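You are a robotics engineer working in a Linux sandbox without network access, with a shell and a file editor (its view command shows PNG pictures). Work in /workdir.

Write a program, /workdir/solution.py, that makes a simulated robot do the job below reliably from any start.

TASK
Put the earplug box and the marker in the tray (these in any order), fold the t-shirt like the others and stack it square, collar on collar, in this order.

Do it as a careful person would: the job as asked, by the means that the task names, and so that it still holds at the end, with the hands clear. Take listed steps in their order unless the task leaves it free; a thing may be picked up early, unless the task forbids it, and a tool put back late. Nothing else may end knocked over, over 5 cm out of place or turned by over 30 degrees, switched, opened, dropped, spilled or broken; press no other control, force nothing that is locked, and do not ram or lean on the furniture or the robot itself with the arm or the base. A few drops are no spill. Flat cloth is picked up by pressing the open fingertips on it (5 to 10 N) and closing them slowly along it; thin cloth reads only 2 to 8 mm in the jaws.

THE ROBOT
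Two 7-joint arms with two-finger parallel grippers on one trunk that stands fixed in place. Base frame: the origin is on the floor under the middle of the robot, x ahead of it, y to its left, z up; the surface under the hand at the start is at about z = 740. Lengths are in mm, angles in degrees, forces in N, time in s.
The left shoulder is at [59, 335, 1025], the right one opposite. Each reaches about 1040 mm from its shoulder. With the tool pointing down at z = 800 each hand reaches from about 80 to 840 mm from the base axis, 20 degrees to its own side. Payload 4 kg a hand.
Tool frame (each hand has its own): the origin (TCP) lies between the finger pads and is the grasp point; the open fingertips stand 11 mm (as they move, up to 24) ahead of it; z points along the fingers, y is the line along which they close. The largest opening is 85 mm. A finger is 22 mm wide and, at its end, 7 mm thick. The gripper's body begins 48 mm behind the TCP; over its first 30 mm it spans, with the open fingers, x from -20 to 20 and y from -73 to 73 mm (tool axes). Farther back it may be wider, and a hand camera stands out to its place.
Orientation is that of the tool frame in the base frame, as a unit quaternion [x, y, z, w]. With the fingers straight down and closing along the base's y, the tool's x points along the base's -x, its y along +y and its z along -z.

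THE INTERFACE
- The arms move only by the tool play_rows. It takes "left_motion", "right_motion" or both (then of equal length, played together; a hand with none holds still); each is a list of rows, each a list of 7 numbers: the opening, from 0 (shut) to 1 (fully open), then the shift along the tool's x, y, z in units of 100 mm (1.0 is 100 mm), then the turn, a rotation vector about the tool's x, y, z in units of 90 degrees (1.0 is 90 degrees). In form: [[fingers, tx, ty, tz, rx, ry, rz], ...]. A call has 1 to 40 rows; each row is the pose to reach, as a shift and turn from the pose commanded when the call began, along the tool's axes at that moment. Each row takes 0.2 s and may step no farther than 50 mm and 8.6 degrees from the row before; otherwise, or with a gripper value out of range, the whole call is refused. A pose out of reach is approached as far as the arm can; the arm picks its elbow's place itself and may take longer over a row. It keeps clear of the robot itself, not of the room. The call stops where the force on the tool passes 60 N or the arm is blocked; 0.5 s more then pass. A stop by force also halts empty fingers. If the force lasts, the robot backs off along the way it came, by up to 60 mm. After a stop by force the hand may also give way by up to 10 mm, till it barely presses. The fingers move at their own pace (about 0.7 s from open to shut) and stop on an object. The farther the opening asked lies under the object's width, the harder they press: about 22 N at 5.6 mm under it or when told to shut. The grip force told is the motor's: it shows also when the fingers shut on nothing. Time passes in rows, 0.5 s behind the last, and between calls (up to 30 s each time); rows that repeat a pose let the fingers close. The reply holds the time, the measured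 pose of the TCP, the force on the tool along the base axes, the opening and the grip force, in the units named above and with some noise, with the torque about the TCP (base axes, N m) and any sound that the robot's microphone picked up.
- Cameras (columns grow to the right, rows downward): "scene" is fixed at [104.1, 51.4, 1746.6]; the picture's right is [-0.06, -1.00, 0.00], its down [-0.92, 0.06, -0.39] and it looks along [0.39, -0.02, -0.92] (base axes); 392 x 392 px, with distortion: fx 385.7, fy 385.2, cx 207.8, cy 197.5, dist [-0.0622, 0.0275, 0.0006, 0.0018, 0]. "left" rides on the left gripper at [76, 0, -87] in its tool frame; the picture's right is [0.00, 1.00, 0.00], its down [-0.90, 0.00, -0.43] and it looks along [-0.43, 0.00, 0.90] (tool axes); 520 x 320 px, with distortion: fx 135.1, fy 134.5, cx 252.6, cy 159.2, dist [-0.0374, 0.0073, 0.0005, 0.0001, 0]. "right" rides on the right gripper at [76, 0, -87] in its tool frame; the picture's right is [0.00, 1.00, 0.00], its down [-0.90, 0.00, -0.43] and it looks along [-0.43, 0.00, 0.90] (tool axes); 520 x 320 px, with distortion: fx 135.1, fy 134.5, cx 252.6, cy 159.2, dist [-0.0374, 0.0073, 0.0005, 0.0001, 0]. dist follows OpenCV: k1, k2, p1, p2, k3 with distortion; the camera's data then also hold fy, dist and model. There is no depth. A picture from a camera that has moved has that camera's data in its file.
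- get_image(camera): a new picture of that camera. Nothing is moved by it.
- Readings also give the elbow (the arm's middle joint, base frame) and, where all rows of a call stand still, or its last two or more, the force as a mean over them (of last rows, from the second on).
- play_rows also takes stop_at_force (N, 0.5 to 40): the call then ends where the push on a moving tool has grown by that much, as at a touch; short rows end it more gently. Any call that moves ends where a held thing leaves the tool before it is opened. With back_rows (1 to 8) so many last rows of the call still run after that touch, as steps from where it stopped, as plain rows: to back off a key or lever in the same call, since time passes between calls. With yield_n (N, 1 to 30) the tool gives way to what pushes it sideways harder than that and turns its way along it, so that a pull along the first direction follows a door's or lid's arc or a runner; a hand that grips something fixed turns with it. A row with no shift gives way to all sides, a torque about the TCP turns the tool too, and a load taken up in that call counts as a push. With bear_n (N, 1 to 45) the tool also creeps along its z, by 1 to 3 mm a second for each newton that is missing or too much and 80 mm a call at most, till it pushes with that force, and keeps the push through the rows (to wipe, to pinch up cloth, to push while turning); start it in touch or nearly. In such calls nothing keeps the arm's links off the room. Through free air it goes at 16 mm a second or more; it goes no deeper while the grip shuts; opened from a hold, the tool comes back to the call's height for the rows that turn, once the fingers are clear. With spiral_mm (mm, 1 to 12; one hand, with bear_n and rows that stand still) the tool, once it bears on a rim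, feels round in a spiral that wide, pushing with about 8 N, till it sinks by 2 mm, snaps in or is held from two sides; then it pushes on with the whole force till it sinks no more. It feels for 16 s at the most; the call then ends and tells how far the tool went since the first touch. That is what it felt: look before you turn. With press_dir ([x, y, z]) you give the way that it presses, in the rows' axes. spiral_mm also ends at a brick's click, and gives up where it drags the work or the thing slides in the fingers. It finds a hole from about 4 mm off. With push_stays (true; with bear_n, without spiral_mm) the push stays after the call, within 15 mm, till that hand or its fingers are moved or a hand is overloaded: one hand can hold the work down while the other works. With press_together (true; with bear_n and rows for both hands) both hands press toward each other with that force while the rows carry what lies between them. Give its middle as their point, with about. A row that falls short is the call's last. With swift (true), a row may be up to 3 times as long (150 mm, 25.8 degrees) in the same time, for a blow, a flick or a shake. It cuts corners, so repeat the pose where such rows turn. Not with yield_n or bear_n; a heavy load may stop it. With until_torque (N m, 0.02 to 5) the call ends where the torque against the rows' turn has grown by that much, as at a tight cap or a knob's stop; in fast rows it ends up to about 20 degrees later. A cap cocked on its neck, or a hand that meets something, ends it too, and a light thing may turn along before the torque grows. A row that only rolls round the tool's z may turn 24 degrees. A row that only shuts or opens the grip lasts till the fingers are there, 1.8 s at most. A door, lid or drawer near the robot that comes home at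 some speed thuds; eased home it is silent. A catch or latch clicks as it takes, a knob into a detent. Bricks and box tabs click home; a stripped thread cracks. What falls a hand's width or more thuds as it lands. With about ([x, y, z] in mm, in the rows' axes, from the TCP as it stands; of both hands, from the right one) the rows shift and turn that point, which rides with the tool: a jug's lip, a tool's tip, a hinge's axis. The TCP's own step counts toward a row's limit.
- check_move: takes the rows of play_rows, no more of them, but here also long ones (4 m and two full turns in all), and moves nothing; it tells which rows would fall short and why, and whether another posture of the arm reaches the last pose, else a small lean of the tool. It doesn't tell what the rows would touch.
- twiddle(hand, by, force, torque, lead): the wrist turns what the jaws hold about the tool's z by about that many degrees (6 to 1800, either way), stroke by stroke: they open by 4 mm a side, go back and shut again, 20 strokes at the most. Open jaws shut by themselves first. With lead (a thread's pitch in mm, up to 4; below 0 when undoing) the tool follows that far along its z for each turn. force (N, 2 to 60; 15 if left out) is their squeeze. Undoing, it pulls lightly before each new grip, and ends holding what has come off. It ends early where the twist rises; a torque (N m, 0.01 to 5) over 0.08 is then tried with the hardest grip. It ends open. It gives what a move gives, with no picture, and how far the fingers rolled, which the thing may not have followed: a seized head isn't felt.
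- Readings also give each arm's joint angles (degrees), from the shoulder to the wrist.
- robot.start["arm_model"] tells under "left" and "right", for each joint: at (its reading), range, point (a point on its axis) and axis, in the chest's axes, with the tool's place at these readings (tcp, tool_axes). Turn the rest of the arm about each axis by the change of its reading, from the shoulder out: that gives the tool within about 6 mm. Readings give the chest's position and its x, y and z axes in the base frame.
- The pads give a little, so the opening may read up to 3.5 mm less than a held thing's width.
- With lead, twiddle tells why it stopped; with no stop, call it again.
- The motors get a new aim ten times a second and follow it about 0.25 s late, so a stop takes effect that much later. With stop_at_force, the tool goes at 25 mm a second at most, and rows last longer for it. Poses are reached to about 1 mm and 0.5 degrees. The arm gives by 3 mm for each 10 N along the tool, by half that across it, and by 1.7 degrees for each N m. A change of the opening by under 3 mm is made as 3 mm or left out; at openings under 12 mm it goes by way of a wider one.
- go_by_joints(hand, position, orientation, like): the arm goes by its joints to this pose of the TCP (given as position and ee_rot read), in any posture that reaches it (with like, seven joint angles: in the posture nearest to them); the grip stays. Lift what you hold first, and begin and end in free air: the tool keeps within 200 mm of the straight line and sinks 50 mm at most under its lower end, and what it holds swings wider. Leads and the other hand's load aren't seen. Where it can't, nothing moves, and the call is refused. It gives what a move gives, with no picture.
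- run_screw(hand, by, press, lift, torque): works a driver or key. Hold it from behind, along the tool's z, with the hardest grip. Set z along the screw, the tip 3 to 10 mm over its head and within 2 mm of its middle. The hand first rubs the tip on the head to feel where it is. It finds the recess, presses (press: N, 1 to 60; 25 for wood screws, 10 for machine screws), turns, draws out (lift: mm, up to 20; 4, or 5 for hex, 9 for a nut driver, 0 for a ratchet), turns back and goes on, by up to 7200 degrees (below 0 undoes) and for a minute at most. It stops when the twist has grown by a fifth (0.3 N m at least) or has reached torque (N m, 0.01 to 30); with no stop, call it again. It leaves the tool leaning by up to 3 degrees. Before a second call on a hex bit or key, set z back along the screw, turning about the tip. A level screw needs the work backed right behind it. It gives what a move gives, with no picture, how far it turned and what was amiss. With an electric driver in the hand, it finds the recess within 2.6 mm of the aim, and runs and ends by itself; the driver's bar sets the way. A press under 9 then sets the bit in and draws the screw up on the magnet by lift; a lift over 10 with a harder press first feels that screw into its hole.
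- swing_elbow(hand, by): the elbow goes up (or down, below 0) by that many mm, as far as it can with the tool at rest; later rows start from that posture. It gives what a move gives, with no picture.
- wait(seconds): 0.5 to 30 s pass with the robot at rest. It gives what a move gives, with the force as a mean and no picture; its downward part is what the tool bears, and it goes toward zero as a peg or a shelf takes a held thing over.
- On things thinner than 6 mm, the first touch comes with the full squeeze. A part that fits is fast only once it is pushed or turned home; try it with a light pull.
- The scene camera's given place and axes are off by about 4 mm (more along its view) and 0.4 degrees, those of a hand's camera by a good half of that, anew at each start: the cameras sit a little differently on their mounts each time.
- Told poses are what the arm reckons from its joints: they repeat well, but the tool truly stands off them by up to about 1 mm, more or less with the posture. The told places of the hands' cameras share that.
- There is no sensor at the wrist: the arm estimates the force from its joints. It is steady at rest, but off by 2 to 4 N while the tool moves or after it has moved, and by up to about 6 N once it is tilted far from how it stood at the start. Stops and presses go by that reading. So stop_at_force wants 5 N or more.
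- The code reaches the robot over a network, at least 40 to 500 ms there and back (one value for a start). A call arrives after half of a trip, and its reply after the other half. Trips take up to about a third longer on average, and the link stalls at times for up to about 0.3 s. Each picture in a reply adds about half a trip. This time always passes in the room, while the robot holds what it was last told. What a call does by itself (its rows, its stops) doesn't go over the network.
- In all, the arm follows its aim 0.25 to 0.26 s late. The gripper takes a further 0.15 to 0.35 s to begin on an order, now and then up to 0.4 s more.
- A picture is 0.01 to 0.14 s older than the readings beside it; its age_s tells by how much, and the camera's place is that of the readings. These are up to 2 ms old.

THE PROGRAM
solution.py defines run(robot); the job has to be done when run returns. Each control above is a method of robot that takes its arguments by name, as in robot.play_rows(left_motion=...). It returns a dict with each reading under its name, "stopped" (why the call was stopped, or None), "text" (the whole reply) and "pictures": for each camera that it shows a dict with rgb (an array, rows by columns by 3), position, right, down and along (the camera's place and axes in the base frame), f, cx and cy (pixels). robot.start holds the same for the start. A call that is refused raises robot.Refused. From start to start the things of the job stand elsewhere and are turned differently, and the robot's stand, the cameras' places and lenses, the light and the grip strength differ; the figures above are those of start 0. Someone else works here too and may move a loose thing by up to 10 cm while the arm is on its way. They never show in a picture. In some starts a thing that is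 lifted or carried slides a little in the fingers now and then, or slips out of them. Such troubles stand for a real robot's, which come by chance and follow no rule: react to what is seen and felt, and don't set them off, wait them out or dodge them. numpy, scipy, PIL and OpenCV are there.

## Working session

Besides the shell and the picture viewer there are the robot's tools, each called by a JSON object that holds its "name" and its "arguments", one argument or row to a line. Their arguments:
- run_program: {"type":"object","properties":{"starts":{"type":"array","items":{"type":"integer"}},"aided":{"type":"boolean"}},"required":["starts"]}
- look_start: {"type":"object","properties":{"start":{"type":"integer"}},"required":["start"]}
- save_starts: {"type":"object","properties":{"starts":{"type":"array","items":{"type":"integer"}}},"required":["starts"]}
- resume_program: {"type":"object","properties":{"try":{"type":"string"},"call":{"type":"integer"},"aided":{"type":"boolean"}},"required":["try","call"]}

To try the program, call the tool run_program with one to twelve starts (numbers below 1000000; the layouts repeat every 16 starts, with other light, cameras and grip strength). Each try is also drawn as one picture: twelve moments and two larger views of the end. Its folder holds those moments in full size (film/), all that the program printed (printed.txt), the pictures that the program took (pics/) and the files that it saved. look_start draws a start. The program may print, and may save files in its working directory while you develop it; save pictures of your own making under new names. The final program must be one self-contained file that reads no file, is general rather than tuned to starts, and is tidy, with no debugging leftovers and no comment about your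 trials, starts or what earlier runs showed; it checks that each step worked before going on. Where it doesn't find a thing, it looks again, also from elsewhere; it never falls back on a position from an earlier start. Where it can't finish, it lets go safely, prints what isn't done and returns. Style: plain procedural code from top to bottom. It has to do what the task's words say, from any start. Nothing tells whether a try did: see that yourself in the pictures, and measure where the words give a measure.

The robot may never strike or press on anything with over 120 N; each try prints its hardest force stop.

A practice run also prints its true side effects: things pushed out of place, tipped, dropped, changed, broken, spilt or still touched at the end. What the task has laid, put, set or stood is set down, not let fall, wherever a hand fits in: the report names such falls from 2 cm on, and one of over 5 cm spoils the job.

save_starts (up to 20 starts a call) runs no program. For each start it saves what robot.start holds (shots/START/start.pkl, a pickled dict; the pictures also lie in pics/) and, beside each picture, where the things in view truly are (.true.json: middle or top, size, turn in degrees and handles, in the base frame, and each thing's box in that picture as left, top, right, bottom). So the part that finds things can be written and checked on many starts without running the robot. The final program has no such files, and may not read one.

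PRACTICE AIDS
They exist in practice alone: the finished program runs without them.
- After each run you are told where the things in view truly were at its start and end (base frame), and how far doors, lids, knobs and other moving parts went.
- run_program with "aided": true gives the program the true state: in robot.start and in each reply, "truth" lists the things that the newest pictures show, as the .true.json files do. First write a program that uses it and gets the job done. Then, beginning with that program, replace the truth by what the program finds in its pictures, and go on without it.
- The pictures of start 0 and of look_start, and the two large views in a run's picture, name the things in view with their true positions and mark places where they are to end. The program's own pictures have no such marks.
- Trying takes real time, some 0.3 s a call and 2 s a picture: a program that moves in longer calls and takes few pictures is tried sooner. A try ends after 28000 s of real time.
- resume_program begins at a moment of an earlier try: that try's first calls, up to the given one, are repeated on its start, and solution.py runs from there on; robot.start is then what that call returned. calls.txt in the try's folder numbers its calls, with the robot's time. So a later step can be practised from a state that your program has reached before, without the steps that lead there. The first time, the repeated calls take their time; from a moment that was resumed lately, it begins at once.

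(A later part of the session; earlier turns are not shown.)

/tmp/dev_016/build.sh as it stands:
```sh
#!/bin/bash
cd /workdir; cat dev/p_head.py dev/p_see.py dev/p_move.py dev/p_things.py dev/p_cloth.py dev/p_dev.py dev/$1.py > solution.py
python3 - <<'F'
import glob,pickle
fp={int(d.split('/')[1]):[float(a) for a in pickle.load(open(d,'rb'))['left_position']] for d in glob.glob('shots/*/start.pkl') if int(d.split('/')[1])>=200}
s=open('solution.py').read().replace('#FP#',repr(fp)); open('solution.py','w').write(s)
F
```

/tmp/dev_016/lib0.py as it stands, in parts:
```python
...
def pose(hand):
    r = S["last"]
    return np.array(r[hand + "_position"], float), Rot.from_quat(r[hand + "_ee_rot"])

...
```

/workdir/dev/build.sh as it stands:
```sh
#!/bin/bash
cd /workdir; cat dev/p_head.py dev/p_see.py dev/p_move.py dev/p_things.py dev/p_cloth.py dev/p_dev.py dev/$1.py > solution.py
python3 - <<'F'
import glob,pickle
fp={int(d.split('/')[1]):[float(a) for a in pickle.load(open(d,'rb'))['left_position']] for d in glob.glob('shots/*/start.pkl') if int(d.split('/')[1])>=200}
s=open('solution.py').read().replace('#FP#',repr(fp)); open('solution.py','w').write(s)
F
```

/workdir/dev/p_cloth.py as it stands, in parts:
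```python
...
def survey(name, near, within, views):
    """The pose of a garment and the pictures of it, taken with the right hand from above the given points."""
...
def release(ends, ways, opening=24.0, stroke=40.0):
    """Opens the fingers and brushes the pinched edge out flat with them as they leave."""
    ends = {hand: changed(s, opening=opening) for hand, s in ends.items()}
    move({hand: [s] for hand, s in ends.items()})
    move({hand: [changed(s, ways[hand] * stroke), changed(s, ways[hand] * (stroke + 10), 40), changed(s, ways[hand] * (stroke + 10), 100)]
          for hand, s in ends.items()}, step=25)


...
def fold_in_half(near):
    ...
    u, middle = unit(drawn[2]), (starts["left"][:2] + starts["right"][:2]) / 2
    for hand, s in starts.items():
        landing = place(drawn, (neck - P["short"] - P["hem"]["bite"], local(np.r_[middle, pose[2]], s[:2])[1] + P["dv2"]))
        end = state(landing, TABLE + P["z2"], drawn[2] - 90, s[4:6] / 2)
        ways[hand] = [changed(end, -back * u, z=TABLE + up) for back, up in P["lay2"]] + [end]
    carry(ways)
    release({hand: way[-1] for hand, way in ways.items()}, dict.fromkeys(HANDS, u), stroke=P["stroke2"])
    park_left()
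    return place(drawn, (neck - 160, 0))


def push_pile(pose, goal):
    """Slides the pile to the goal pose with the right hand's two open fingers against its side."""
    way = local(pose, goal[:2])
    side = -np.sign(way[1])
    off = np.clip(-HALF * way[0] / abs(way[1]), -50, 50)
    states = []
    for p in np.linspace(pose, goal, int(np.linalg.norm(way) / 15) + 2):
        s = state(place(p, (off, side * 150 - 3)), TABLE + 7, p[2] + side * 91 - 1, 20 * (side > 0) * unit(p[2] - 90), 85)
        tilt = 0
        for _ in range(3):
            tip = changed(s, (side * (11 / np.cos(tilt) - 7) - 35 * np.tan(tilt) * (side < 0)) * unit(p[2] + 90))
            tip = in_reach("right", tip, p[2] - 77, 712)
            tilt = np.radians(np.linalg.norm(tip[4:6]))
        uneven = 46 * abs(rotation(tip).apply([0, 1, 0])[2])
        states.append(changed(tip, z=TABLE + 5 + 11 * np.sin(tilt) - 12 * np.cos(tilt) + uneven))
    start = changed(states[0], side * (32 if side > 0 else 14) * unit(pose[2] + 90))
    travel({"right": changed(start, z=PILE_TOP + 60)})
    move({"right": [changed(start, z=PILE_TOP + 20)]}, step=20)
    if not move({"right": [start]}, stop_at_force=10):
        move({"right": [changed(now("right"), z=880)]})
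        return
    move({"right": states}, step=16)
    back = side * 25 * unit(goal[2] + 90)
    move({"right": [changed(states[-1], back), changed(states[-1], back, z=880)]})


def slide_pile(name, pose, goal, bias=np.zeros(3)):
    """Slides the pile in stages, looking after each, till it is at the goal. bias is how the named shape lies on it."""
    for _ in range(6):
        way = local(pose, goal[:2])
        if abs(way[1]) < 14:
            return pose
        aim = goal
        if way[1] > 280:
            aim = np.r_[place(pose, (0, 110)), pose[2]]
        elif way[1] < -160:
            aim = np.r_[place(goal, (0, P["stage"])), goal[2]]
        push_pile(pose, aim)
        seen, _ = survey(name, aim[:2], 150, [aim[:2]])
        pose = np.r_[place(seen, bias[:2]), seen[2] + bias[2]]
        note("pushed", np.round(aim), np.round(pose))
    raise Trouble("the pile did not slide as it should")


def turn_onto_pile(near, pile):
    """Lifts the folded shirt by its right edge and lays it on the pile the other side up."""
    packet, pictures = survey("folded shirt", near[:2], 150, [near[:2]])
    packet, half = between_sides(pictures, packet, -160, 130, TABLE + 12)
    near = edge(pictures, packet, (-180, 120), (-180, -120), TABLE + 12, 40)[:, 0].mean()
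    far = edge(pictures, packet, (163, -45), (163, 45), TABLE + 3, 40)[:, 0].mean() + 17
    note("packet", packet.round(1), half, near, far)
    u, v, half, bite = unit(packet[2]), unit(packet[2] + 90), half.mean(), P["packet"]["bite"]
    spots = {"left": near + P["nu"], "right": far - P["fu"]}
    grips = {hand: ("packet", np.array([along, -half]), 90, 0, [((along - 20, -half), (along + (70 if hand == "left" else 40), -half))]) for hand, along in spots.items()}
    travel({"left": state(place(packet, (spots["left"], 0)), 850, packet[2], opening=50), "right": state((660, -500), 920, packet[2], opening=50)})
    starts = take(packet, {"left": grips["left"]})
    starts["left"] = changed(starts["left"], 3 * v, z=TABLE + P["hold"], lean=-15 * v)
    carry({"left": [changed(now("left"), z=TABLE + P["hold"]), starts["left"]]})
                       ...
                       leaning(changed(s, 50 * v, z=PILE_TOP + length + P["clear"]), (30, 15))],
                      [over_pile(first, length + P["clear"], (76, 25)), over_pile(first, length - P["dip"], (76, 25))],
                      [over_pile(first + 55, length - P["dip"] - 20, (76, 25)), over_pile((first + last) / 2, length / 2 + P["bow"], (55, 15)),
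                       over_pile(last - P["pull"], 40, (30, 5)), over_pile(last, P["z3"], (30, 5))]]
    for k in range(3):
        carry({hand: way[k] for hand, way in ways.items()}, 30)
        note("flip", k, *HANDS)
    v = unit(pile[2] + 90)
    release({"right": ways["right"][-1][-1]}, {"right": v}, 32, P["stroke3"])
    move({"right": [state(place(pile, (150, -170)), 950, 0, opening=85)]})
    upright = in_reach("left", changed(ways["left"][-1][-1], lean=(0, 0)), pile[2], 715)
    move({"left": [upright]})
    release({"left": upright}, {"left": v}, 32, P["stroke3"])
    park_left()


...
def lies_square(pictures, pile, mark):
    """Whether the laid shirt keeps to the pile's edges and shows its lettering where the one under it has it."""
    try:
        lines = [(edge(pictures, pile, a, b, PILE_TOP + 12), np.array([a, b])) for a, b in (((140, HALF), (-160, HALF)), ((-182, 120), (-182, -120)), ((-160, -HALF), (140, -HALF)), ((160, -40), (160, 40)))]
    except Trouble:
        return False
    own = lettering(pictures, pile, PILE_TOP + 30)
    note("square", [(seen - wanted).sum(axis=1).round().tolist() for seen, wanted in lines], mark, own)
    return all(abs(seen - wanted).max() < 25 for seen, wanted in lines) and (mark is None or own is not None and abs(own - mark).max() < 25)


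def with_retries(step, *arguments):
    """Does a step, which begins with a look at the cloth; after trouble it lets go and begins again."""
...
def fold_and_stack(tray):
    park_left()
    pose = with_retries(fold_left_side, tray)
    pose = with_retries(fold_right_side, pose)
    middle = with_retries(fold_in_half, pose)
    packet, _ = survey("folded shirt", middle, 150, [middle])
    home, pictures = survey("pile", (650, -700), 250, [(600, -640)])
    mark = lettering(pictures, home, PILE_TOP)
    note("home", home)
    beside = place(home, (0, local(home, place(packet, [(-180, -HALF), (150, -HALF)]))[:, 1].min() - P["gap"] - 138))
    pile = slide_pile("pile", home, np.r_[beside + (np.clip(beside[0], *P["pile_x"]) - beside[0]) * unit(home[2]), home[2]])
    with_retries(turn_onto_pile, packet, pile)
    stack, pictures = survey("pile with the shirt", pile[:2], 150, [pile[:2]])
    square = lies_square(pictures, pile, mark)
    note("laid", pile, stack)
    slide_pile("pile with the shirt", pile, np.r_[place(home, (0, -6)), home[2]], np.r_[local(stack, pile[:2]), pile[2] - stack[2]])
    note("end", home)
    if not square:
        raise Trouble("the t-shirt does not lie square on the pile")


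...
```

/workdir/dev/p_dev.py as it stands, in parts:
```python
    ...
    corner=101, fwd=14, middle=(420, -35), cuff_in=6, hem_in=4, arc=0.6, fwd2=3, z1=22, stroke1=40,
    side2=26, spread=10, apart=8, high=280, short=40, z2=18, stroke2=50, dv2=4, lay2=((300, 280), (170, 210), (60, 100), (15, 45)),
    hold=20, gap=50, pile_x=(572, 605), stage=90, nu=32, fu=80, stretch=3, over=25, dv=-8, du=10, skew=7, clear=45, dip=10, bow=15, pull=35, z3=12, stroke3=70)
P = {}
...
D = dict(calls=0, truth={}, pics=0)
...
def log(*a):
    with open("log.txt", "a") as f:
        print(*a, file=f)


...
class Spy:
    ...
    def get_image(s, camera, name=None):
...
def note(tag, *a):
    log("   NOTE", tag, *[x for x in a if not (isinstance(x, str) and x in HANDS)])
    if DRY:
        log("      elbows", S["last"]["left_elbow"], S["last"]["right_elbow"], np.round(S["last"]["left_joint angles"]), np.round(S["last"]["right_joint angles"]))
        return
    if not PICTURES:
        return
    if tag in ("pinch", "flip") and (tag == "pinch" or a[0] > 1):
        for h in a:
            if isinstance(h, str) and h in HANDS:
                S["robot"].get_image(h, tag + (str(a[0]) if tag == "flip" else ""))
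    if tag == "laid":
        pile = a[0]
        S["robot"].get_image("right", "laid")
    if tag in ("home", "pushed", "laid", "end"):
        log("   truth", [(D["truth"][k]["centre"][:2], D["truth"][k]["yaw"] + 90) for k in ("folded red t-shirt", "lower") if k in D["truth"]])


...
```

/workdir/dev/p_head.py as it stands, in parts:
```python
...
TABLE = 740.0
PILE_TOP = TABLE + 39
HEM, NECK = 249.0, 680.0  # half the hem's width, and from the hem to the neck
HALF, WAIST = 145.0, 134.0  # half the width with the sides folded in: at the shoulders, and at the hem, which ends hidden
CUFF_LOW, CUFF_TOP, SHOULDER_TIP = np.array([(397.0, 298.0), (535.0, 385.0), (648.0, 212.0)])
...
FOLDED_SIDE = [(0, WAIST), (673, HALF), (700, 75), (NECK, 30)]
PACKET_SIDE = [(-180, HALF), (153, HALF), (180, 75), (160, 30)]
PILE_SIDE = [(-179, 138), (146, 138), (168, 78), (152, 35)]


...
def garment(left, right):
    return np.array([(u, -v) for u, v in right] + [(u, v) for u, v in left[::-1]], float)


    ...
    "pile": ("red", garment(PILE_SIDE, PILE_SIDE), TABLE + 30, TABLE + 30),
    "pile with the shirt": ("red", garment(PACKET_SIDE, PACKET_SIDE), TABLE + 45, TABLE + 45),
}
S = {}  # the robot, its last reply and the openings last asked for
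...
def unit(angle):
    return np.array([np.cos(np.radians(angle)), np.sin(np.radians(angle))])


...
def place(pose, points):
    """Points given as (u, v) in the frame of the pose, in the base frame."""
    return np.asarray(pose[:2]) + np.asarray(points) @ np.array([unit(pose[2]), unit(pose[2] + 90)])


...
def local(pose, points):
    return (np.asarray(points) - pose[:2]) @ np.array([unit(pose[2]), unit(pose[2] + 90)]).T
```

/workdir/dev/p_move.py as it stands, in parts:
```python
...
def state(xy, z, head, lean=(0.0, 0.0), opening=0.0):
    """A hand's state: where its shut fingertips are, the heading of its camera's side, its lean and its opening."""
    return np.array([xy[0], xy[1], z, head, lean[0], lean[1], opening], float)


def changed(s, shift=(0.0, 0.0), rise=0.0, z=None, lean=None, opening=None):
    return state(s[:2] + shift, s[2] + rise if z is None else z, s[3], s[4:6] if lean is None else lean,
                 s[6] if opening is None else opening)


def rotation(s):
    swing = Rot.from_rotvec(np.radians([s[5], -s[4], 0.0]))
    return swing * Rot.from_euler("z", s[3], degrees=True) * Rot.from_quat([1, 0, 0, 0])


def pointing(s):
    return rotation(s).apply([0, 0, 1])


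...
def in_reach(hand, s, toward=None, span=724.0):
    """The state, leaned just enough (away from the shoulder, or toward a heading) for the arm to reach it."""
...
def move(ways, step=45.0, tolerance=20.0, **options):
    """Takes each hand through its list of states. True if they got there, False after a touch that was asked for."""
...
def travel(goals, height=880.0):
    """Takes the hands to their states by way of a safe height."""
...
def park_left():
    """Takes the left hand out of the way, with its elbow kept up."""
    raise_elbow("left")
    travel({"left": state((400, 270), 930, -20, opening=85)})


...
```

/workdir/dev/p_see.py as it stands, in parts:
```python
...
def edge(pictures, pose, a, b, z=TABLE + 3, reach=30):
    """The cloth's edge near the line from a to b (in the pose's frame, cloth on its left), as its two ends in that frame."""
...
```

```bash
cd /workdir && cp -r dev /tmp/dev_018 && python3 - <<'F'
import re
def sub(f,a,b,n=1):
    s=open(f).read(); assert s.count(a)>=1,(f,a); open(f,'w').write(s.replace(a,b) if n==0 else s.replace(a,b,n))
h,c,d='dev/p_head.py','dev/p_cloth.py','dev/p_dev.py'
sub(h,"145.0, 134.0","150.0, 139.0")
sub(h,"PACKET_SIDE = [(-180, HALF), (153, HALF), (180, 75), (160, 30)]","PACKET_SIDE = [(-185, HALF), (158, HALF), (185, 75), (165, 30)]")
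sub(h,"PILE_SIDE = [(-179, 138), (146, 138), (168, 78), (152, 35)]","PILE_SIDE = [(-179, 138), (146, 138), (168, 78), (152, 35)]\nSTACK_SIDE = [(-182, 143), (153, 143), (180, 75), (160, 30)]")
sub(h,'"pile with the shirt": ("red", garment(PACKET_SIDE, PACKET_SIDE)','"pile with the shirt": ("red", garment(STACK_SIDE, STACK_SIDE)')
sub(c,"return place(drawn, (neck - 160, 0))","return place(drawn, (neck - 165, 0))")
sub(c,"off = np.clip(-HALF * way[0] / abs(way[1]), -50, 50)","off = -145 * way[0] / abs(way[1])")
sub(c,'tip = in_reach("right", tip, p[2] - 77, 712)','tip = in_reach("right", tip, p[2] - 77 if side < 0 else None, 712)')
sub(c,'''    for _ in range(6):
        way = local(pose, goal[:2])
        if abs(way[1]) < 14:
            return pose
        aim = goal
        if way[1] > 280:
            aim = np.r_[place(pose, (0, 110)), pose[2]]
        elif way[1] < -160:
            aim = np.r_[place(goal, (0, P["stage"])), goal[2]]
        push_pile(pose, aim)
''','''    for _ in range(7):
        along, across = local(pose, goal[:2])
        if -20 < across < 14:
            return pose
        if across > 280:
            aim = np.r_[place(pose, (0, 110)), pose[2]]
        else:
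            part = 1 - P["stage"] / abs(across) if abs(across) > 160 else 1
            aim = np.r_[place(pose, part * np.array([np.clip(along, -0.3 * abs(across), 0.3 * abs(across)), across])), goal[2]]
        push_pile(pose, aim)
''')
sub(c,'''edge(pictures, packet, (-180, 120), (-180, -120), TABLE + 12, 40)''','''edge(pictures, packet, (-185, 120), (-185, -120), TABLE + 12, 40)''')
sub(c,'''edge(pictures, packet, (163, -45), (163, 45), TABLE + 3, 40)''','''edge(pictures, packet, (168, -45), (168, 45), TABLE + 3, 40)''')
sub(c,'''    release({"right": ways["right"][-1][-1]}, {"right": v}, 32, P["stroke3"])
    move({"right": [state(place(pile, (150, -170)), 950, 0, opening=85)]})
    upright = in_reach("left", changed(ways["left"][-1][-1], lean=(0, 0)), pile[2], 715)
    move({"left": [upright]})
    release({"left": upright}, {"left": v}, 32, P["stroke3"])
    park_left()
''','''    end = changed(ways["right"][-1][-1], opening=P["open3"])
    move({"right": [end]})
    move({"right": [changed(end, shift * v, rise) for shift, rise in P["rel"]]}, step=25)
    move({"right": [state((680, -620), 950, 0, opening=85)]})
    end = ways["left"][-1][-1]
    if P["upright"]:
        end = in_reach("left", changed(end, lean=(0, 0)), pile[2], 715)
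        move({"left": [end]})
        end = changed(end, opening=P["open3"])
    else:
        end = changed(end, rise=5, opening=P["open3"])
    move({"left": [end]})
    move({"left": [changed(end, shift * v, rise) for shift, rise in P["rel"]]}, step=25)
    park_left()
    return {hand: local(pile, way[-1][-1][:2])[0] for hand, way in ways.items()}


def spread(pile, along):
    """Pins the laid shirt with one finger of the right hand while the other brushes its left edge out flat."""
    v, rows = unit(pile[2] + 90), []
    openings = np.r_[14, np.linspace(14, 85, 11), 85]
    for opening, ordered in zip(openings, np.r_[openings[0], openings[2:], 85]):
        s = state(place(pile, (along, P["pin_v"])), PILE_TOP + P["pin_z"], pile[2], P["pin_tilt"] * v, ordered)
        outward = rotation(s).apply([0, 1, 0])
        s[:3] += opening / 2 * outward * np.sign(outward[:2] @ v) + max(0, opening - 13) ** 2 / 410 * pointing(s)
        rows.append(s)
    travel({"right": changed(rows[0], rise=45)})
    move({"right": [changed(rows[0], rise=15), rows[0]]}, step=15)
    move({"right": rows}, **({"bear_n": P["pin_n"]} if P["pin_n"] else {}))
    move({"right": [changed(rows[-1], rise=20), changed(rows[-1], z=880)]})
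''')
sub(c,'''(((140, HALF), (-160, HALF)), ((-182, 120), (-182, -120)), ((-160, -HALF), (140, -HALF)), ((160, -40), (160, 40)))''','''(((140, 143), (-160, 143)), ((-184, 120), (-184, -120)), ((-160, -143), (140, -143)), ((162, -40), (162, 40)))''')
sub(c,'''    pile = slide_pile("pile", home, np.r_[beside + (np.clip(beside[0], *P["pile_x"]) - beside[0]) * unit(home[2]), home[2]])
    with_retries(turn_onto_pile, packet, pile)
''','''    nearer = max(np.clip(beside[0], *P["pile_x"]) - beside[0], -55)
    pile = slide_pile("pile", home, np.r_[beside + nearer * unit(home[2]), home[2]])
    spots = with_retries(turn_onto_pile, packet, pile)
    stack, pictures = survey("pile with the shirt", pile[:2], 150, [pile[:2]])
    lies_square(pictures, pile, mark)
    note("laid", pile, stack)
    for hand in ("right", "left"):
        spread(pile, spots[hand])
''')
sub(c,"[(-180, -HALF), (150, -HALF)]","[(-185, -HALF), (155, -HALF)]")
sub(d,"short=40","short=58"); sub(d,"fu=80","fu=95")
sub(d,"z3=12, stroke3=70)","z3=12, open3=32, rel=((0, 40), (0, 100)), upright=True,\n    pin_v=55, pin_z=10, pin_tilt=0, pin_n=0)")
sub(d,'''    if tag == "laid":
        pile = a[0]
        S["robot"].get_image("right", "laid")
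''','''    if tag == "laid":
        log("      shirt", D["truth"].get("red t-shirt"))
''')
sub(d,'''    if tag in ("pinch", "flip") and (tag == "pinch" or a[0] > 1):''','''    if tag == "flip" and a[0] > 1:''')
F
cat > dev/v3.py <<'F'
DRY, PICTURES = 0, 1
R = [dict(),
     dict(rel=((15, 0), (45, 18), (55, 50), (55, 100))),
     dict(rel=((10, 6), (70, 7), (80, 40), (80, 100))),
     dict(upright=False, rel=((20, 15), (50, 50), (60, 100)))]
T = [dict(), dict(pin_z=8, pin_tilt=6), dict(pin_n=5, pin_tilt=3)]
VARIANTS = {320 + k: {**R[k % 4], **T[k // 4]} for k in range(12)}
F
dev/build.sh v_dry && python3 dev/fake.py 1 17 33 49 65 && grep -c . /tmp/fake/log.txt && grep -E "spread|push|NOTE" /tmp/fake/log.txt | cut -c1-150 | tail -50
```

```text
Done.
1 267.1000000000001 
Done.
17 260.1000000000001 
Done.
33 266.70000000000005 
Done.
49 282.7000000000001 
Done.
65 262.50000000000006 
154
   NOTE home [ 614. -730.   14.]
#44 slide_pile/push_pile/travel/<lambda> t=121 real 0 n=30  | r [659, -910, 889, -78, 12, -21] F[0, 0, 0] w85.0 e[231, -459, 1387]
#45 slide_pile/push_pile/<lambda> t=122 real 0 n=2  | r [659, -910, 849, -78, 10, -20] F[0, 0, 0] w85.0 e[231, -459, 1387]
#46 slide_pile/push_pile/<lambda> t=124 real 0 n=2  | r [659, -910, 792, -78, 10, -19] F[0, 0, 0] w85.0 e[231, -459, 1387]
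#47 slide_pile/push_pile/<lambda> t=126 real 0 n=9  | r [626, -777, 784, -78, 1, -3] F[0, 0, 0] w85.0 e[231, -459, 1387]
#48 slide_pile/push_pile/<lambda> t=128 real 0 n=4  | r [632, -802, 880, -78, 4, -5] F[0, 0, 0] w85.0 e[231, -459, 1387]
   NOTE pushed [ 587. -623.   14.] [ 587. -623.    8.]
#50 slide_pile/push_pile/travel/<lambda> t=139 real 0 n=25  | r [601, -794, 889, -84, 2, -2] F[0, 0, 0] w85.0 e[231, -459, 1387]
#51 slide_pile/push_pile/<lambda> t=140 real 0 n=2  | r [601, -794, 849, -84, 1, -1] F[0, 0, 0] w85.0 e[231, -459, 1387]
#52 slide_pile/push_pile/<lambda> t=141 real 0 n=2  | r [601, -794, 783, -84, 0, 0] F[0, 0, 0] w85.0 e[231, -459, 1387]
#53 slide_pile/push_pile/<lambda> t=144 real 0 n=12  | r [605, -622, 783, -78, 0, 0] F[0, 0, 0] w85.0 e[231, -459, 1387]
#54 slide_pile/push_pile/<lambda> t=146 real 0 n=4  | r [611, -647, 880, -78, 0, 0] F[0, 0, 0] w85.0 e[231, -459, 1387]
   NOTE pushed [ 577. -468.   14.] [ 577. -468.    8.]
#56 slide_pile/push_pile/travel/<lambda> t=157 real 0 n=25  | r [590, -638, 889, -84, 0, 0] F[0, 0, 0] w85.0 e[231, -459, 1387]
#57 slide_pile/push_pile/<lambda> t=158 real 0 n=2  | r [590, -638, 849, -84, 0, 0] F[0, 0, 0] w85.0 e[231, -459, 1387]
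#58 slide_pile/push_pile/<lambda> t=159 real 0 n=2  | r [590, -638, 783, -84, 0, 0] F[0, 0, 0] w85.0 e[231, -459, 1387]
#59 slide_pile/push_pile/<lambda> t=161 real 0 n=8  | r [599, -532, 783, -78, 0, 0] F[0, 0, 0] w85.0 e[231, -459, 1387]
#60 slide_pile/push_pile/<lambda> t=163 real 0 n=4  | r [605, -557, 880, -78, 0, 0] F[0, 0, 0] w85.0 e[231, -459, 1387]
   NOTE pushed [ 571. -378.   14.] [ 571. -378.    8.]
   NOTE packet [519.6 -26.1   8. ] [150. 150.] -185.0 185.0
   NOTE pinch {'left': ('packet', 12.0, [0.0, 0.0], True)}
   NOTE pinch {'right': ('packet', 12.0, [0.0, 0.0], True)}
   NOTE flip 0
   NOTE flip 1
   NOTE flip 2
   NOTE square [[0.0, 0.0], [0.0, 0.0], [0.0, 0.0], [0.0, 0.0]] [-15.   0.] [-15.   0.]
   NOTE laid [ 570.7 -377.6    8. ] [ 570.7 -377.6    8. ]
#83 spread/travel/<lambda> t=221 real 0 n=14  | r [664, -302, 884, 8, 0, 0] F[0, 0, 0] w14.0 e[231, -459, 1387]
#84 spread/<lambda> t=222 real 0 n=3  | r [664, -302, 839, 8, 0, 0] F[0, 0, 0] w14.0 e[231, -459, 1387]
#85 spread/<lambda> t=226 real 0 n=13  | r [659, -267, 826, 8, 0, 0] F[0, 0, 0] w85.0 e[231, -459, 1387]
#86 spread/<lambda> t=227 real 0 n=2  | r [659, -267, 880, 8, 0, 0] F[0, 0, 0] w85.0 e[231, -459, 1387]
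#87 spread/travel/<lambda> t=229 real 0 n=8  | r [418, -337, 884, 8, 0, 0] F[0, 0, 0] w14.0 e[231, -459, 1387]
#88 spread/<lambda> t=230 real 0 n=3  | r [418, -337, 839, 8, 0, 0] F[0, 0, 0] w14.0 e[231, -459, 1387]
#89 spread/<lambda> t=234 real 0 n=13  | r [413, -301, 826, 8, 0, 0] F[0, 0, 0] w85.0 e[231, -459, 1387]
#90 spread/<lambda> t=235 real 0 n=2  | r [413, -301, 880, 8, 0, 0] F[0, 0, 0] w85.0 e[231, -459, 1387]
   NOTE square [[0.0, 0.0], [0.0, 0.0], [0.0, 0.0], [0.0, 0.0]] [-15.   0.] [-15.   0.]
   NOTE laid [ 570.7 -377.6    8. ] [ 570.7 -377.6    8. ]
#92 slide_pile/push_pile/travel/<lambda> t=241 real 0 n=8  | r [547, -195, 889, 98, 3, -20] F[0, 0, 0] w85.0 e[231, -459, 1387]
#93 slide_pile/push_pile/<lambda> t=242 real 0 n=2  | r [547, -195, 849, 98, 3, -20] F[0, 0, 0] w85.0 e[231, -459, 1387]
#94 slide_pile/push_pile/<lambda> t=243 real 0 n=2  | r [547, -195, 787, 98, 3, -20] F[0, 0, 0] w85.0 e[231, -459, 1387]
#95 slide_pile/push_pile/<lambda> t=248 real 0 n=21  | r [570, -499, 787, 104, 5, -19] F[0, 0, 0] w85.0 e[231, -459, 1387]
#96 slide_pile/push_pile/<lambda> t=249 real 0 n=4  | r [564, -475, 880, 104, 5, -19] F[0, 0, 0] w85.0 e[231, -459, 1387]
   NOTE pushed [ 604. -647.   14.] [ 604. -647.    8.]
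#98 slide_pile/push_pile/travel/<lambda> t=254 real 0 n=8  | r [581, -464, 889, 98, 3, -20] F[0, 0, 0] w85.0 e[231, -459, 1387]
#99 slide_pile/push_pile/<lambda> t=255 real 0 n=2  | r [581, -464, 849, 98, 3, -20] F[0, 0, 0] w85.0 e[231, -459, 1387]
#100 slide_pile/push_pile/<lambda> t=256 real 0 n=2  | r [581, -464, 787, 98, 3, -20] F[0, 0, 0] w85.0 e[231, -459, 1387]
#101 slide_pile/push_pile/<lambda> t=259 real 0 n=10  | r [581, -588, 787, 104, 5, -19] F[0, 0, 0] w85.0 e[231, -459, 1387]
#102 slide_pile/push_pile/<lambda> t=260 real 0 n=4  | r [575, -564, 880, 104, 5, -19] F[0, 0, 0] w85.0 e[231, -459, 1387]
   NOTE pushed [ 615. -736.   14.] [ 615. -736.    8.]
   NOTE end [ 614. -730.   14.]
```

{"name": "save_starts", "arguments": {
  "starts": [320,321,322,323,324,325,326,327,328,329,330,331]
}}

```text
shots/320: start.pkl, pics/000_scene.true.json, pics/000_right.true.json, pics/000_left.true.json
shots/321: start.pkl, pics/000_scene.true.json, pics/000_right.true.json, pics/000_left.true.json
shots/322: start.pkl, pics/000_scene.true.json, pics/000_right.true.json, pics/000_left.true.json
shots/323: start.pkl, pics/000_scene.true.json, pics/000_right.true.json, pics/000_left.true.json
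shots/324: start.pkl, pics/000_scene.true.json, pics/000_right.true.json, pics/000_left.true.json
shots/325: start.pkl, pics/000_scene.true.json, pics/000_right.true.json, pics/000_left.true.json
shots/326: start.pkl, pics/000_scene.true.json, pics/000_right.true.json, pics/000_left.true.json
shots/327: start.pkl, pics/000_scene.true.json, pics/000_right.true.json, pics/000_left.true.json
shots/328: start.pkl, pics/000_scene.true.json, pics/000_right.true.json, pics/000_left.true.json
shots/329: start.pkl, pics/000_scene.true.json, pics/000_right.true.json, pics/000_left.true.json
shots/330: start.pkl, pics/000_scene.true.json, pics/000_right.true.json, pics/000_left.true.json
shots/331: start.pkl, pics/000_scene.true.json, pics/000_right.true.json, pics/000_left.true.json
```

```bash
cd /workdir && dev/build.sh v3 && python3 -c "import ast;ast.parse(open('solution.py').read())"
```

```text
(no output)
```

{"name": "run_program", "arguments": {
  "starts": [320,321,322,323,324,325,326,327,328,329,330,331],
  "aided": true
}}

```text
start 320: the program ran to its end; ended at 366 s after 163 calls; force stops 0; side effects: none; picture: runs/020_start320/film.png
truly, at the start (base frame, mm): earplug box middle [374.0, 43.0, 751.0], turned -43.0 degrees; tray inside top [455.0, 257.0, 744.0], turned -96.0 degrees; marker middle [580.0, 36.0, 749.0], turned 4.0 degrees; red t-shirt middle [744.0, -223.0, 742.0], its own corners (two of the hem, then the upper outer ends) [[420.0, -526.0, 742.0], [342.0, -34.0, 742.0], [866.0, 163.0, 741.0], [981.0, -551.0, 741.0]], the middle of its top edge [1053.0, -173.0, 742.0], 100% lying open; tray middle [455.0, 257.0, 755.0], turned -96.0 degrees
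truly, at the end (base frame, mm): earplug box middle [455.0, 236.0, 755.0], turned -6.0 degrees; tray inside top [455.0, 257.0, 744.0], turned -96.0 degrees; marker middle [455.0, 275.0, 753.0], turned -6.0 degrees; red t-shirt middle [676.0, -730.0, 791.0], its own corners (two of the hem, then the upper outer ends) [[812.0, -693.0, 789.0], [795.0, -741.0, 781.0], [716.0, -802.0, 800.0], [743.0, -792.0, 809.0]], the middle of its top edge [862.0, -708.0, 781.0], 28% lying open; tray middle [455.0, 257.0, 755.0], turned -96.0 degrees; folded red t-shirt middle [702.0, -729.0, 769.0], turned -87.0 degrees; folded red t-shirt middle [705.0, -729.0, 750.0], turned -87.0 degrees
Stopped: the t-shirt does not lie square on the pile.
Not done: the t-shirt is not folded and stacked.

start 321: the program ran to its end; ended at 344 s after 163 calls; force stops 0; side effects: none; picture: runs/020_start321/film.png
truly, at the start (base frame, mm): earplug box middle [321.0, 70.0, 751.0], turned -39.0 degrees; tray inside top [381.0, 245.0, 744.0], turned -95.0 degrees; marker middle [447.0, 79.0, 749.0], turned 16.0 degrees; red t-shirt middle [694.0, -223.0, 742.0], its own corners (two of the hem, then the upper outer ends) [[370.0, -526.0, 742.0], [292.0, -35.0, 742.0], [817.0, 163.0, 741.0], [930.0, -552.0, 741.0]], the middle of its top edge [1003.0, -174.0, 742.0], 100% lying open; tray middle [381.0, 245.0, 755.0], turned -95.0 degrees
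truly, at the end (base frame, mm): earplug box middle [379.0, 229.0, 755.0], turned -5.0 degrees; tray inside top [381.0, 245.0, 744.0], turned -95.0 degrees; marker middle [380.0, 266.0, 753.0], turned -6.0 degrees; red t-shirt middle [680.0, -723.0, 790.0], its own corners (two of the hem, then the upper outer ends) [[826.0, -665.0, 789.0], [815.0, -767.0, 781.0], [685.0, -813.0, 794.0], [753.0, -787.0, 805.0]], the middle of its top edge [865.0, -709.0, 781.0], 29% lying open; tray middle [381.0, 245.0, 755.0], turned -95.0 degrees; folded red t-shirt middle [704.0, -730.0, 769.0], turned -90.0 degrees
Stopped: the t-shirt does not lie square on the pile.
Not done: the t-shirt is not folded and stacked.

start 322: the program ran to its end; ended at 347 s after 163 calls; force stops 0; side effects: none; picture: runs/020_start322/film.png
truly, at the start (base frame, mm): earplug box middle [350.0, 156.0, 751.0], turned -76.0 degrees; tray inside top [486.0, 351.0, 744.0], turned -103.0 degrees; marker middle [520.0, 221.0, 749.0], turned 3.0 degrees; red t-shirt middle [694.0, -173.0, 742.0], its own corners (two of the hem, then the upper outer ends) [[370.0, -476.0, 742.0], [292.0, 15.0, 742.0], [817.0, 213.0, 741.0], [930.0, -502.0, 741.0]], the middle of its top edge [1003.0, -124.0, 742.0], 100% lying open; tray middle [486.0, 351.0, 755.0], turned -103.0 degrees
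truly, at the end (base frame, mm): marker middle [486.0, 371.0, 753.0], turned -13.0 degrees; red t-shirt middle [608.0, -692.0, 791.0], its own corners (two of the hem, then the upper outer ends) [[745.0, -631.0, 781.0], [741.0, -674.0, 780.0], [687.0, -716.0, 786.0], [687.0, -752.0, 795.0]], the middle of its top edge [785.0, -644.0, 781.0], 28% lying open; tray middle [486.0, 351.0, 755.0], turned -103.0 degrees; folded red t-shirt middle [635.0, -680.0, 769.0], turned -77.0 degrees; folded red t-shirt middle [641.0, -681.0, 750.0], turned -79.0 degrees
Done.

start 323: the program ran to its end; ended at 337 s after 161 calls; force stops 0; side effects: none; picture: runs/020_start323/film.png
truly, at the start (base frame, mm): earplug box middle [377.0, 119.0, 751.0], turned -53.0 degrees; tray inside top [415.0, 249.0, 744.0], turned -74.0 degrees; marker middle [510.0, 137.0, 749.0], turned -3.0 degrees; red t-shirt middle [694.0, -223.0, 742.0], its own corners (two of the hem, then the upper outer ends) [[370.0, -526.0, 742.0], [292.0, -34.0, 742.0], [816.0, 163.0, 741.0], [931.0, -551.0, 741.0]], the middle of its top edge [1003.0, -173.0, 742.0], 100% lying open; tray middle [415.0, 249.0, 755.0], turned -74.0 degrees
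truly, at the end (base frame, mm): earplug box middle [421.0, 232.0, 755.0], turned 16.0 degrees; tray inside top [415.0, 249.0, 744.0], turned -74.0 degrees; marker middle [411.0, 267.0, 753.0], turned 17.0 degrees; red t-shirt middle [663.0, -741.0, 792.0], its own corners (two of the hem, then the upper outer ends) [[784.0, -691.0, 789.0], [776.0, -723.0, 784.0], [742.0, -784.0, 796.0], [744.0, -802.0, 806.0]], the middle of its top edge [853.0, -710.0, 781.0], 28% lying open; tray middle [415.0, 249.0, 755.0], turned -74.0 degrees; folded red t-shirt middle [678.0, -728.0, 769.0], turned -80.0 degrees; folded red t-shirt middle [684.0, -726.0, 750.0], turned -80.0 degrees
Done.

start 324: the program ran to its end; ended at 339 s after 162 calls; force stops 0; side effects: none; picture: runs/020_start324/film.png
truly, at the start (base frame, mm): earplug box middle [444.0, 25.0, 751.0], turned -87.0 degrees; tray inside top [465.0, 272.0, 744.0], turned -63.0 degrees; marker middle [549.0, 89.0, 749.0], turned -6.0 degrees; red t-shirt middle [694.0, -223.0, 742.0], its own corners (two of the hem, then the upper outer ends) [[370.0, -526.0, 742.0], [292.0, -35.0, 742.0], [817.0, 163.0, 741.0], [930.0, -552.0, 741.0]], the middle of its top edge [1003.0, -174.0, 742.0], 100% lying open; tray middle [465.0, 272.0, 755.0], turned -63.0 degrees
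truly, at the end (base frame, mm): earplug box middle [478.0, 253.0, 755.0], turned 27.0 degrees; tray inside top [465.0, 272.0, 744.0], turned -63.0 degrees; red t-shirt middle [626.0, -728.0, 791.0], its own corners (two of the hem, then the upper outer ends) [[774.0, -703.0, 790.0], [756.0, -756.0, 781.0], [677.0, -773.0, 793.0], [695.0, -799.0, 800.0]], the middle of its top edge [808.0, -719.0, 781.0], 28% lying open; tray middle [465.0, 272.0, 755.0], turned -63.0 degrees; folded red t-shirt middle [651.0, -712.0, 769.0], turned -90.0 degrees; folded red t-shirt middle [656.0, -716.0, 750.0], turned -91.0 degrees
Done.

start 325: the program ran to its end; ended at 367 s after 163 calls; force stops 0; side effects: none; picture: runs/020_start325/film.png
truly, at the start (base frame, mm): earplug box middle [333.0, 60.0, 751.0], turned -85.0 degrees; tray inside top [381.0, 263.0, 744.0], turned -70.0 degrees; marker middle [452.0, 113.0, 749.0], turned -32.0 degrees; red t-shirt middle [694.0, -223.0, 742.0], its own corners (two of the hem, then the upper outer ends) [[370.0, -526.0, 742.0], [292.0, -34.0, 742.0], [816.0, 163.0, 741.0], [931.0, -551.0, 741.0]], the middle of its top edge [1003.0, -173.0, 742.0], 100% lying open; tray middle [381.0, 263.0, 755.0], turned -70.0 degrees
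truly, at the end (base frame, mm): earplug box middle [389.0, 243.0, 755.0], turned 20.0 degrees; tray inside top [381.0, 263.0, 744.0], turned -70.0 degrees; marker middle [377.0, 282.0, 753.0], turned -160.0 degrees; red t-shirt middle [602.0, -747.0, 791.0], its own corners (two of the hem, then the upper outer ends) [[740.0, -698.0, 788.0], [724.0, -742.0, 784.0], [692.0, -783.0, 789.0], [667.0, -818.0, 799.0]], the middle of its top edge [792.0, -731.0, 781.0], 28% lying open; tray middle [381.0, 263.0, 755.0], turned -70.0 degrees; folded red t-shirt middle [621.0, -734.0, 769.0], turned -87.0 degrees; folded red t-shirt middle [626.0, -734.0, 750.0], turned -88.0 degrees
Done.

start 326: the program ran to its end; ended at 350 s after 163 calls; force stops 0; side effects: none; picture: runs/020_start326/film.png
truly, at the start (base frame, mm): earplug box middle [352.0, 100.0, 751.0], turned -91.0 degrees; tray inside top [386.0, 297.0, 744.0], turned -77.0 degrees; marker middle [457.0, 96.0, 749.0], turned -16.0 degrees; red t-shirt middle [694.0, -173.0, 742.0], its own corners (two of the hem, then the upper outer ends) [[370.0, -476.0, 742.0], [292.0, 16.0, 742.0], [816.0, 213.0, 741.0], [931.0, -501.0, 741.0]], the middle of its top edge [1003.0, -123.0, 742.0], 100% lying open; tray middle [386.0, 297.0, 755.0], turned -77.0 degrees
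truly, at the end (base frame, mm): earplug box middle [387.0, 285.0, 755.0], turned 13.0 degrees; tray inside top [386.0, 297.0, 744.0], turned -77.0 degrees; marker middle [381.0, 318.0, 753.0], turned 13.0 degrees; red t-shirt middle [591.0, -681.0, 792.0], its own corners (two of the hem, then the upper outer ends) [[729.0, -619.0, 793.0], [711.0, -668.0, 781.0], [608.0, -744.0, 792.0], [669.0, -743.0, 796.0]], the middle of its top edge [778.0, -650.0, 781.0], 28% lying open; tray middle [386.0, 297.0, 755.0], turned -77.0 degrees; folded red t-shirt middle [609.0, -660.0, 769.0], turned -80.0 degrees; folded red t-shirt middle [615.0, -662.0, 750.0], turned -82.0 degrees
Done.

start 327: the program ran to its end; ended at 384 s after 163 calls; force stops 0; side effects: none; picture: runs/020_start327/film.png
truly, at the start (base frame, mm): earplug box middle [453.0, 65.0, 751.0], turned -32.0 degrees; tray inside top [382.0, 264.0, 744.0], turned -44.0 degrees; marker middle [583.0, 92.0, 749.0], turned 21.0 degrees; red t-shirt middle [694.0, -223.0, 742.0], its own corners (two of the hem, then the upper outer ends) [[370.0, -526.0, 742.0], [292.0, -34.0, 742.0], [816.0, 163.0, 741.0], [931.0, -551.0, 741.0]], the middle of its top edge [1003.0, -173.0, 742.0], 100% lying open; tray middle [382.0, 264.0, 755.0], turned -44.0 degrees
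truly, at the end (base frame, mm): earplug box middle [397.0, 254.0, 755.0], turned 46.0 degrees; marker middle [371.0, 279.0, 753.0], turned 46.0 degrees; red t-shirt middle [598.0, -725.0, 792.0], its own corners (two of the hem, then the upper outer ends) [[730.0, -674.0, 789.0], [705.0, -695.0, 781.0], [693.0, -728.0, 792.0], [673.0, -787.0, 794.0]], the middle of its top edge [787.0, -727.0, 781.0], 28% lying open; tray middle [382.0, 264.0, 755.0], turned -44.0 degrees; folded red t-shirt middle [618.0, -714.0, 769.0], turned -83.0 degrees; folded red t-shirt middle [625.0, -716.0, 750.0], turned -83.0 degrees
Done.

start 328: the program ran to its end; ended at 323 s after 151 calls; force stops 0; side effects: ws pile was pushed out of place; picture: runs/020_start328/film.png
truly, at the start (base frame, mm): earplug box middle [340.0, 40.0, 751.0], turned -85.0 degrees; tray inside top [385.0, 252.0, 744.0], turned -96.0 degrees; marker middle [449.0, 105.0, 749.0], turned -28.0 degrees; red t-shirt middle [694.0, -223.0, 742.0], its own corners (two of the hem, then the upper outer ends) [[370.0, -526.0, 742.0], [292.0, -34.0, 742.0], [816.0, 163.0, 741.0], [931.0, -551.0, 741.0]], the middle of its top edge [1003.0, -173.0, 742.0], 100% lying open; tray middle [385.0, 252.0, 755.0], turned -96.0 degrees
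truly, at the end (base frame, mm): earplug box middle [382.0, 231.0, 755.0], turned -6.0 degrees; tray inside top [385.0, 252.0, 744.0], turned -96.0 degrees; marker middle [386.0, 270.0, 753.0], turned 174.0 degrees; red t-shirt middle [551.0, -407.0, 792.0], its own corners (two of the hem, then the upper outer ends) [[667.0, -332.0, 788.0], [674.0, -391.0, 784.0], [626.0, -444.0, 796.0], [639.0, -450.0, 805.0]], the middle of its top edge [738.0, -369.0, 781.0], 29% lying open; tray middle [385.0, 252.0, 755.0], turned -96.0 degrees
Trying again: a move ended early (out of reach).
Trying again: an edge of the cloth is not where it should be.
Stopped: an edge of the cloth is not where it should be.
Not done: the t-shirt is not folded and stacked.

start 329: the program ran to its end; ended at 348 s after 162 calls; force stops 0; side effects: none; picture: runs/020_start329/film.png
truly, at the start (base frame, mm): earplug box middle [378.0, 101.0, 751.0], turned -36.0 degrees; tray inside top [384.0, 252.0, 744.0], turned -62.0 degrees; marker middle [540.0, 83.0, 749.0], turned 28.0 degrees; red t-shirt middle [694.0, -223.0, 742.0], its own corners (two of the hem, then the upper outer ends) [[370.0, -526.0, 742.0], [292.0, -35.0, 742.0], [817.0, 163.0, 741.0], [930.0, -552.0, 741.0]], the middle of its top edge [1003.0, -174.0, 742.0], 100% lying open; tray middle [384.0, 252.0, 755.0], turned -62.0 degrees
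truly, at the end (base frame, mm): earplug box middle [390.0, 236.0, 755.0], turned 29.0 degrees; marker middle [381.0, 268.0, 753.0], turned 28.0 degrees; red t-shirt middle [584.0, -731.0, 792.0], its own corners (two of the hem, then the upper outer ends) [[718.0, -651.0, 789.0], [693.0, -709.0, 782.0], [650.0, -767.0, 795.0], [654.0, -799.0, 806.0]], the middle of its top edge [774.0, -709.0, 781.0], 28% lying open; tray middle [384.0, 252.0, 755.0], turned -62.0 degrees; folded red t-shirt middle [614.0, -702.0, 769.0], turned -82.0 degrees; folded red t-shirt middle [620.0, -705.0, 750.0], turned -84.0 degrees
Done.

start 330: the program ran to its end; ended at 359 s after 162 calls; force stops 0; side effects: none; picture: runs/020_start330/film.png
truly, at the start (base frame, mm): earplug box middle [388.0, 90.0, 751.0], turned -55.0 degrees; tray inside top [401.0, 279.0, 744.0], turned -112.0 degrees; marker middle [602.0, 123.0, 749.0], turned -6.0 degrees; red t-shirt middle [694.0, -223.0, 742.0], its own corners (two of the hem, then the upper outer ends) [[370.0, -526.0, 742.0], [292.0, -35.0, 742.0], [817.0, 163.0, 741.0], [930.0, -552.0, 741.0]], the middle of its top edge [1003.0, -174.0, 742.0], 100% lying open; tray middle [401.0, 279.0, 755.0], turned -112.0 degrees
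truly, at the end (base frame, mm): earplug box middle [409.0, 302.0, 755.0], turned -22.0 degrees; marker middle [389.0, 263.0, 753.0], turned 159.0 degrees; red t-shirt middle [603.0, -714.0, 792.0], its own corners (two of the hem, then the upper outer ends) [[730.0, -637.0, 791.0], [739.0, -732.0, 781.0], [634.0, -801.0, 799.0], [678.0, -785.0, 809.0]], the middle of its top edge [786.0, -670.0, 781.0], 28% lying open; tray middle [401.0, 279.0, 755.0], turned -112.0 degrees; folded red t-shirt middle [621.0, -698.0, 769.0], turned -87.0 degrees; folded red t-shirt middle [627.0, -702.0, 750.0], turned -89.0 degrees
Done.

start 331: the program ran to its end; ended at 346 s after 162 calls; force stops 0; side effects: none; picture: runs/020_start331/film.png
truly, at the start (base frame, mm): earplug box middle [385.0, 140.0, 751.0], turned -76.0 degrees; tray inside top [433.0, 269.0, 744.0], turned -68.0 degrees; marker middle [485.0, 64.0, 749.0], turned -8.0 degrees; red t-shirt middle [694.0, -223.0, 742.0], its own corners (two of the hem, then the upper outer ends) [[370.0, -526.0, 742.0], [292.0, -35.0, 742.0], [817.0, 163.0, 741.0], [930.0, -552.0, 741.0]], the middle of its top edge [1003.0, -174.0, 742.0], 100% lying open; tray middle [433.0, 269.0, 755.0], turned -68.0 degrees
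truly, at the end (base frame, mm): earplug box middle [441.0, 247.0, 755.0], turned -157.0 degrees; tray inside top [435.0, 263.0, 744.0], turned -68.0 degrees; marker middle [421.0, 289.0, 753.0], turned 23.0 degrees; red t-shirt middle [669.0, -773.0, 791.0], its own corners (two of the hem, then the upper outer ends) [[802.0, -724.0, 795.0], [803.0, -764.0, 781.0], [742.0, -806.0, 792.0], [750.0, -831.0, 803.0]], the middle of its top edge [858.0, -771.0, 781.0], 28% lying open; tray middle [435.0, 263.0, 755.0], turned -68.0 degrees; folded red t-shirt middle [690.0, -745.0, 769.0], turned -82.0 degrees
Done.
```

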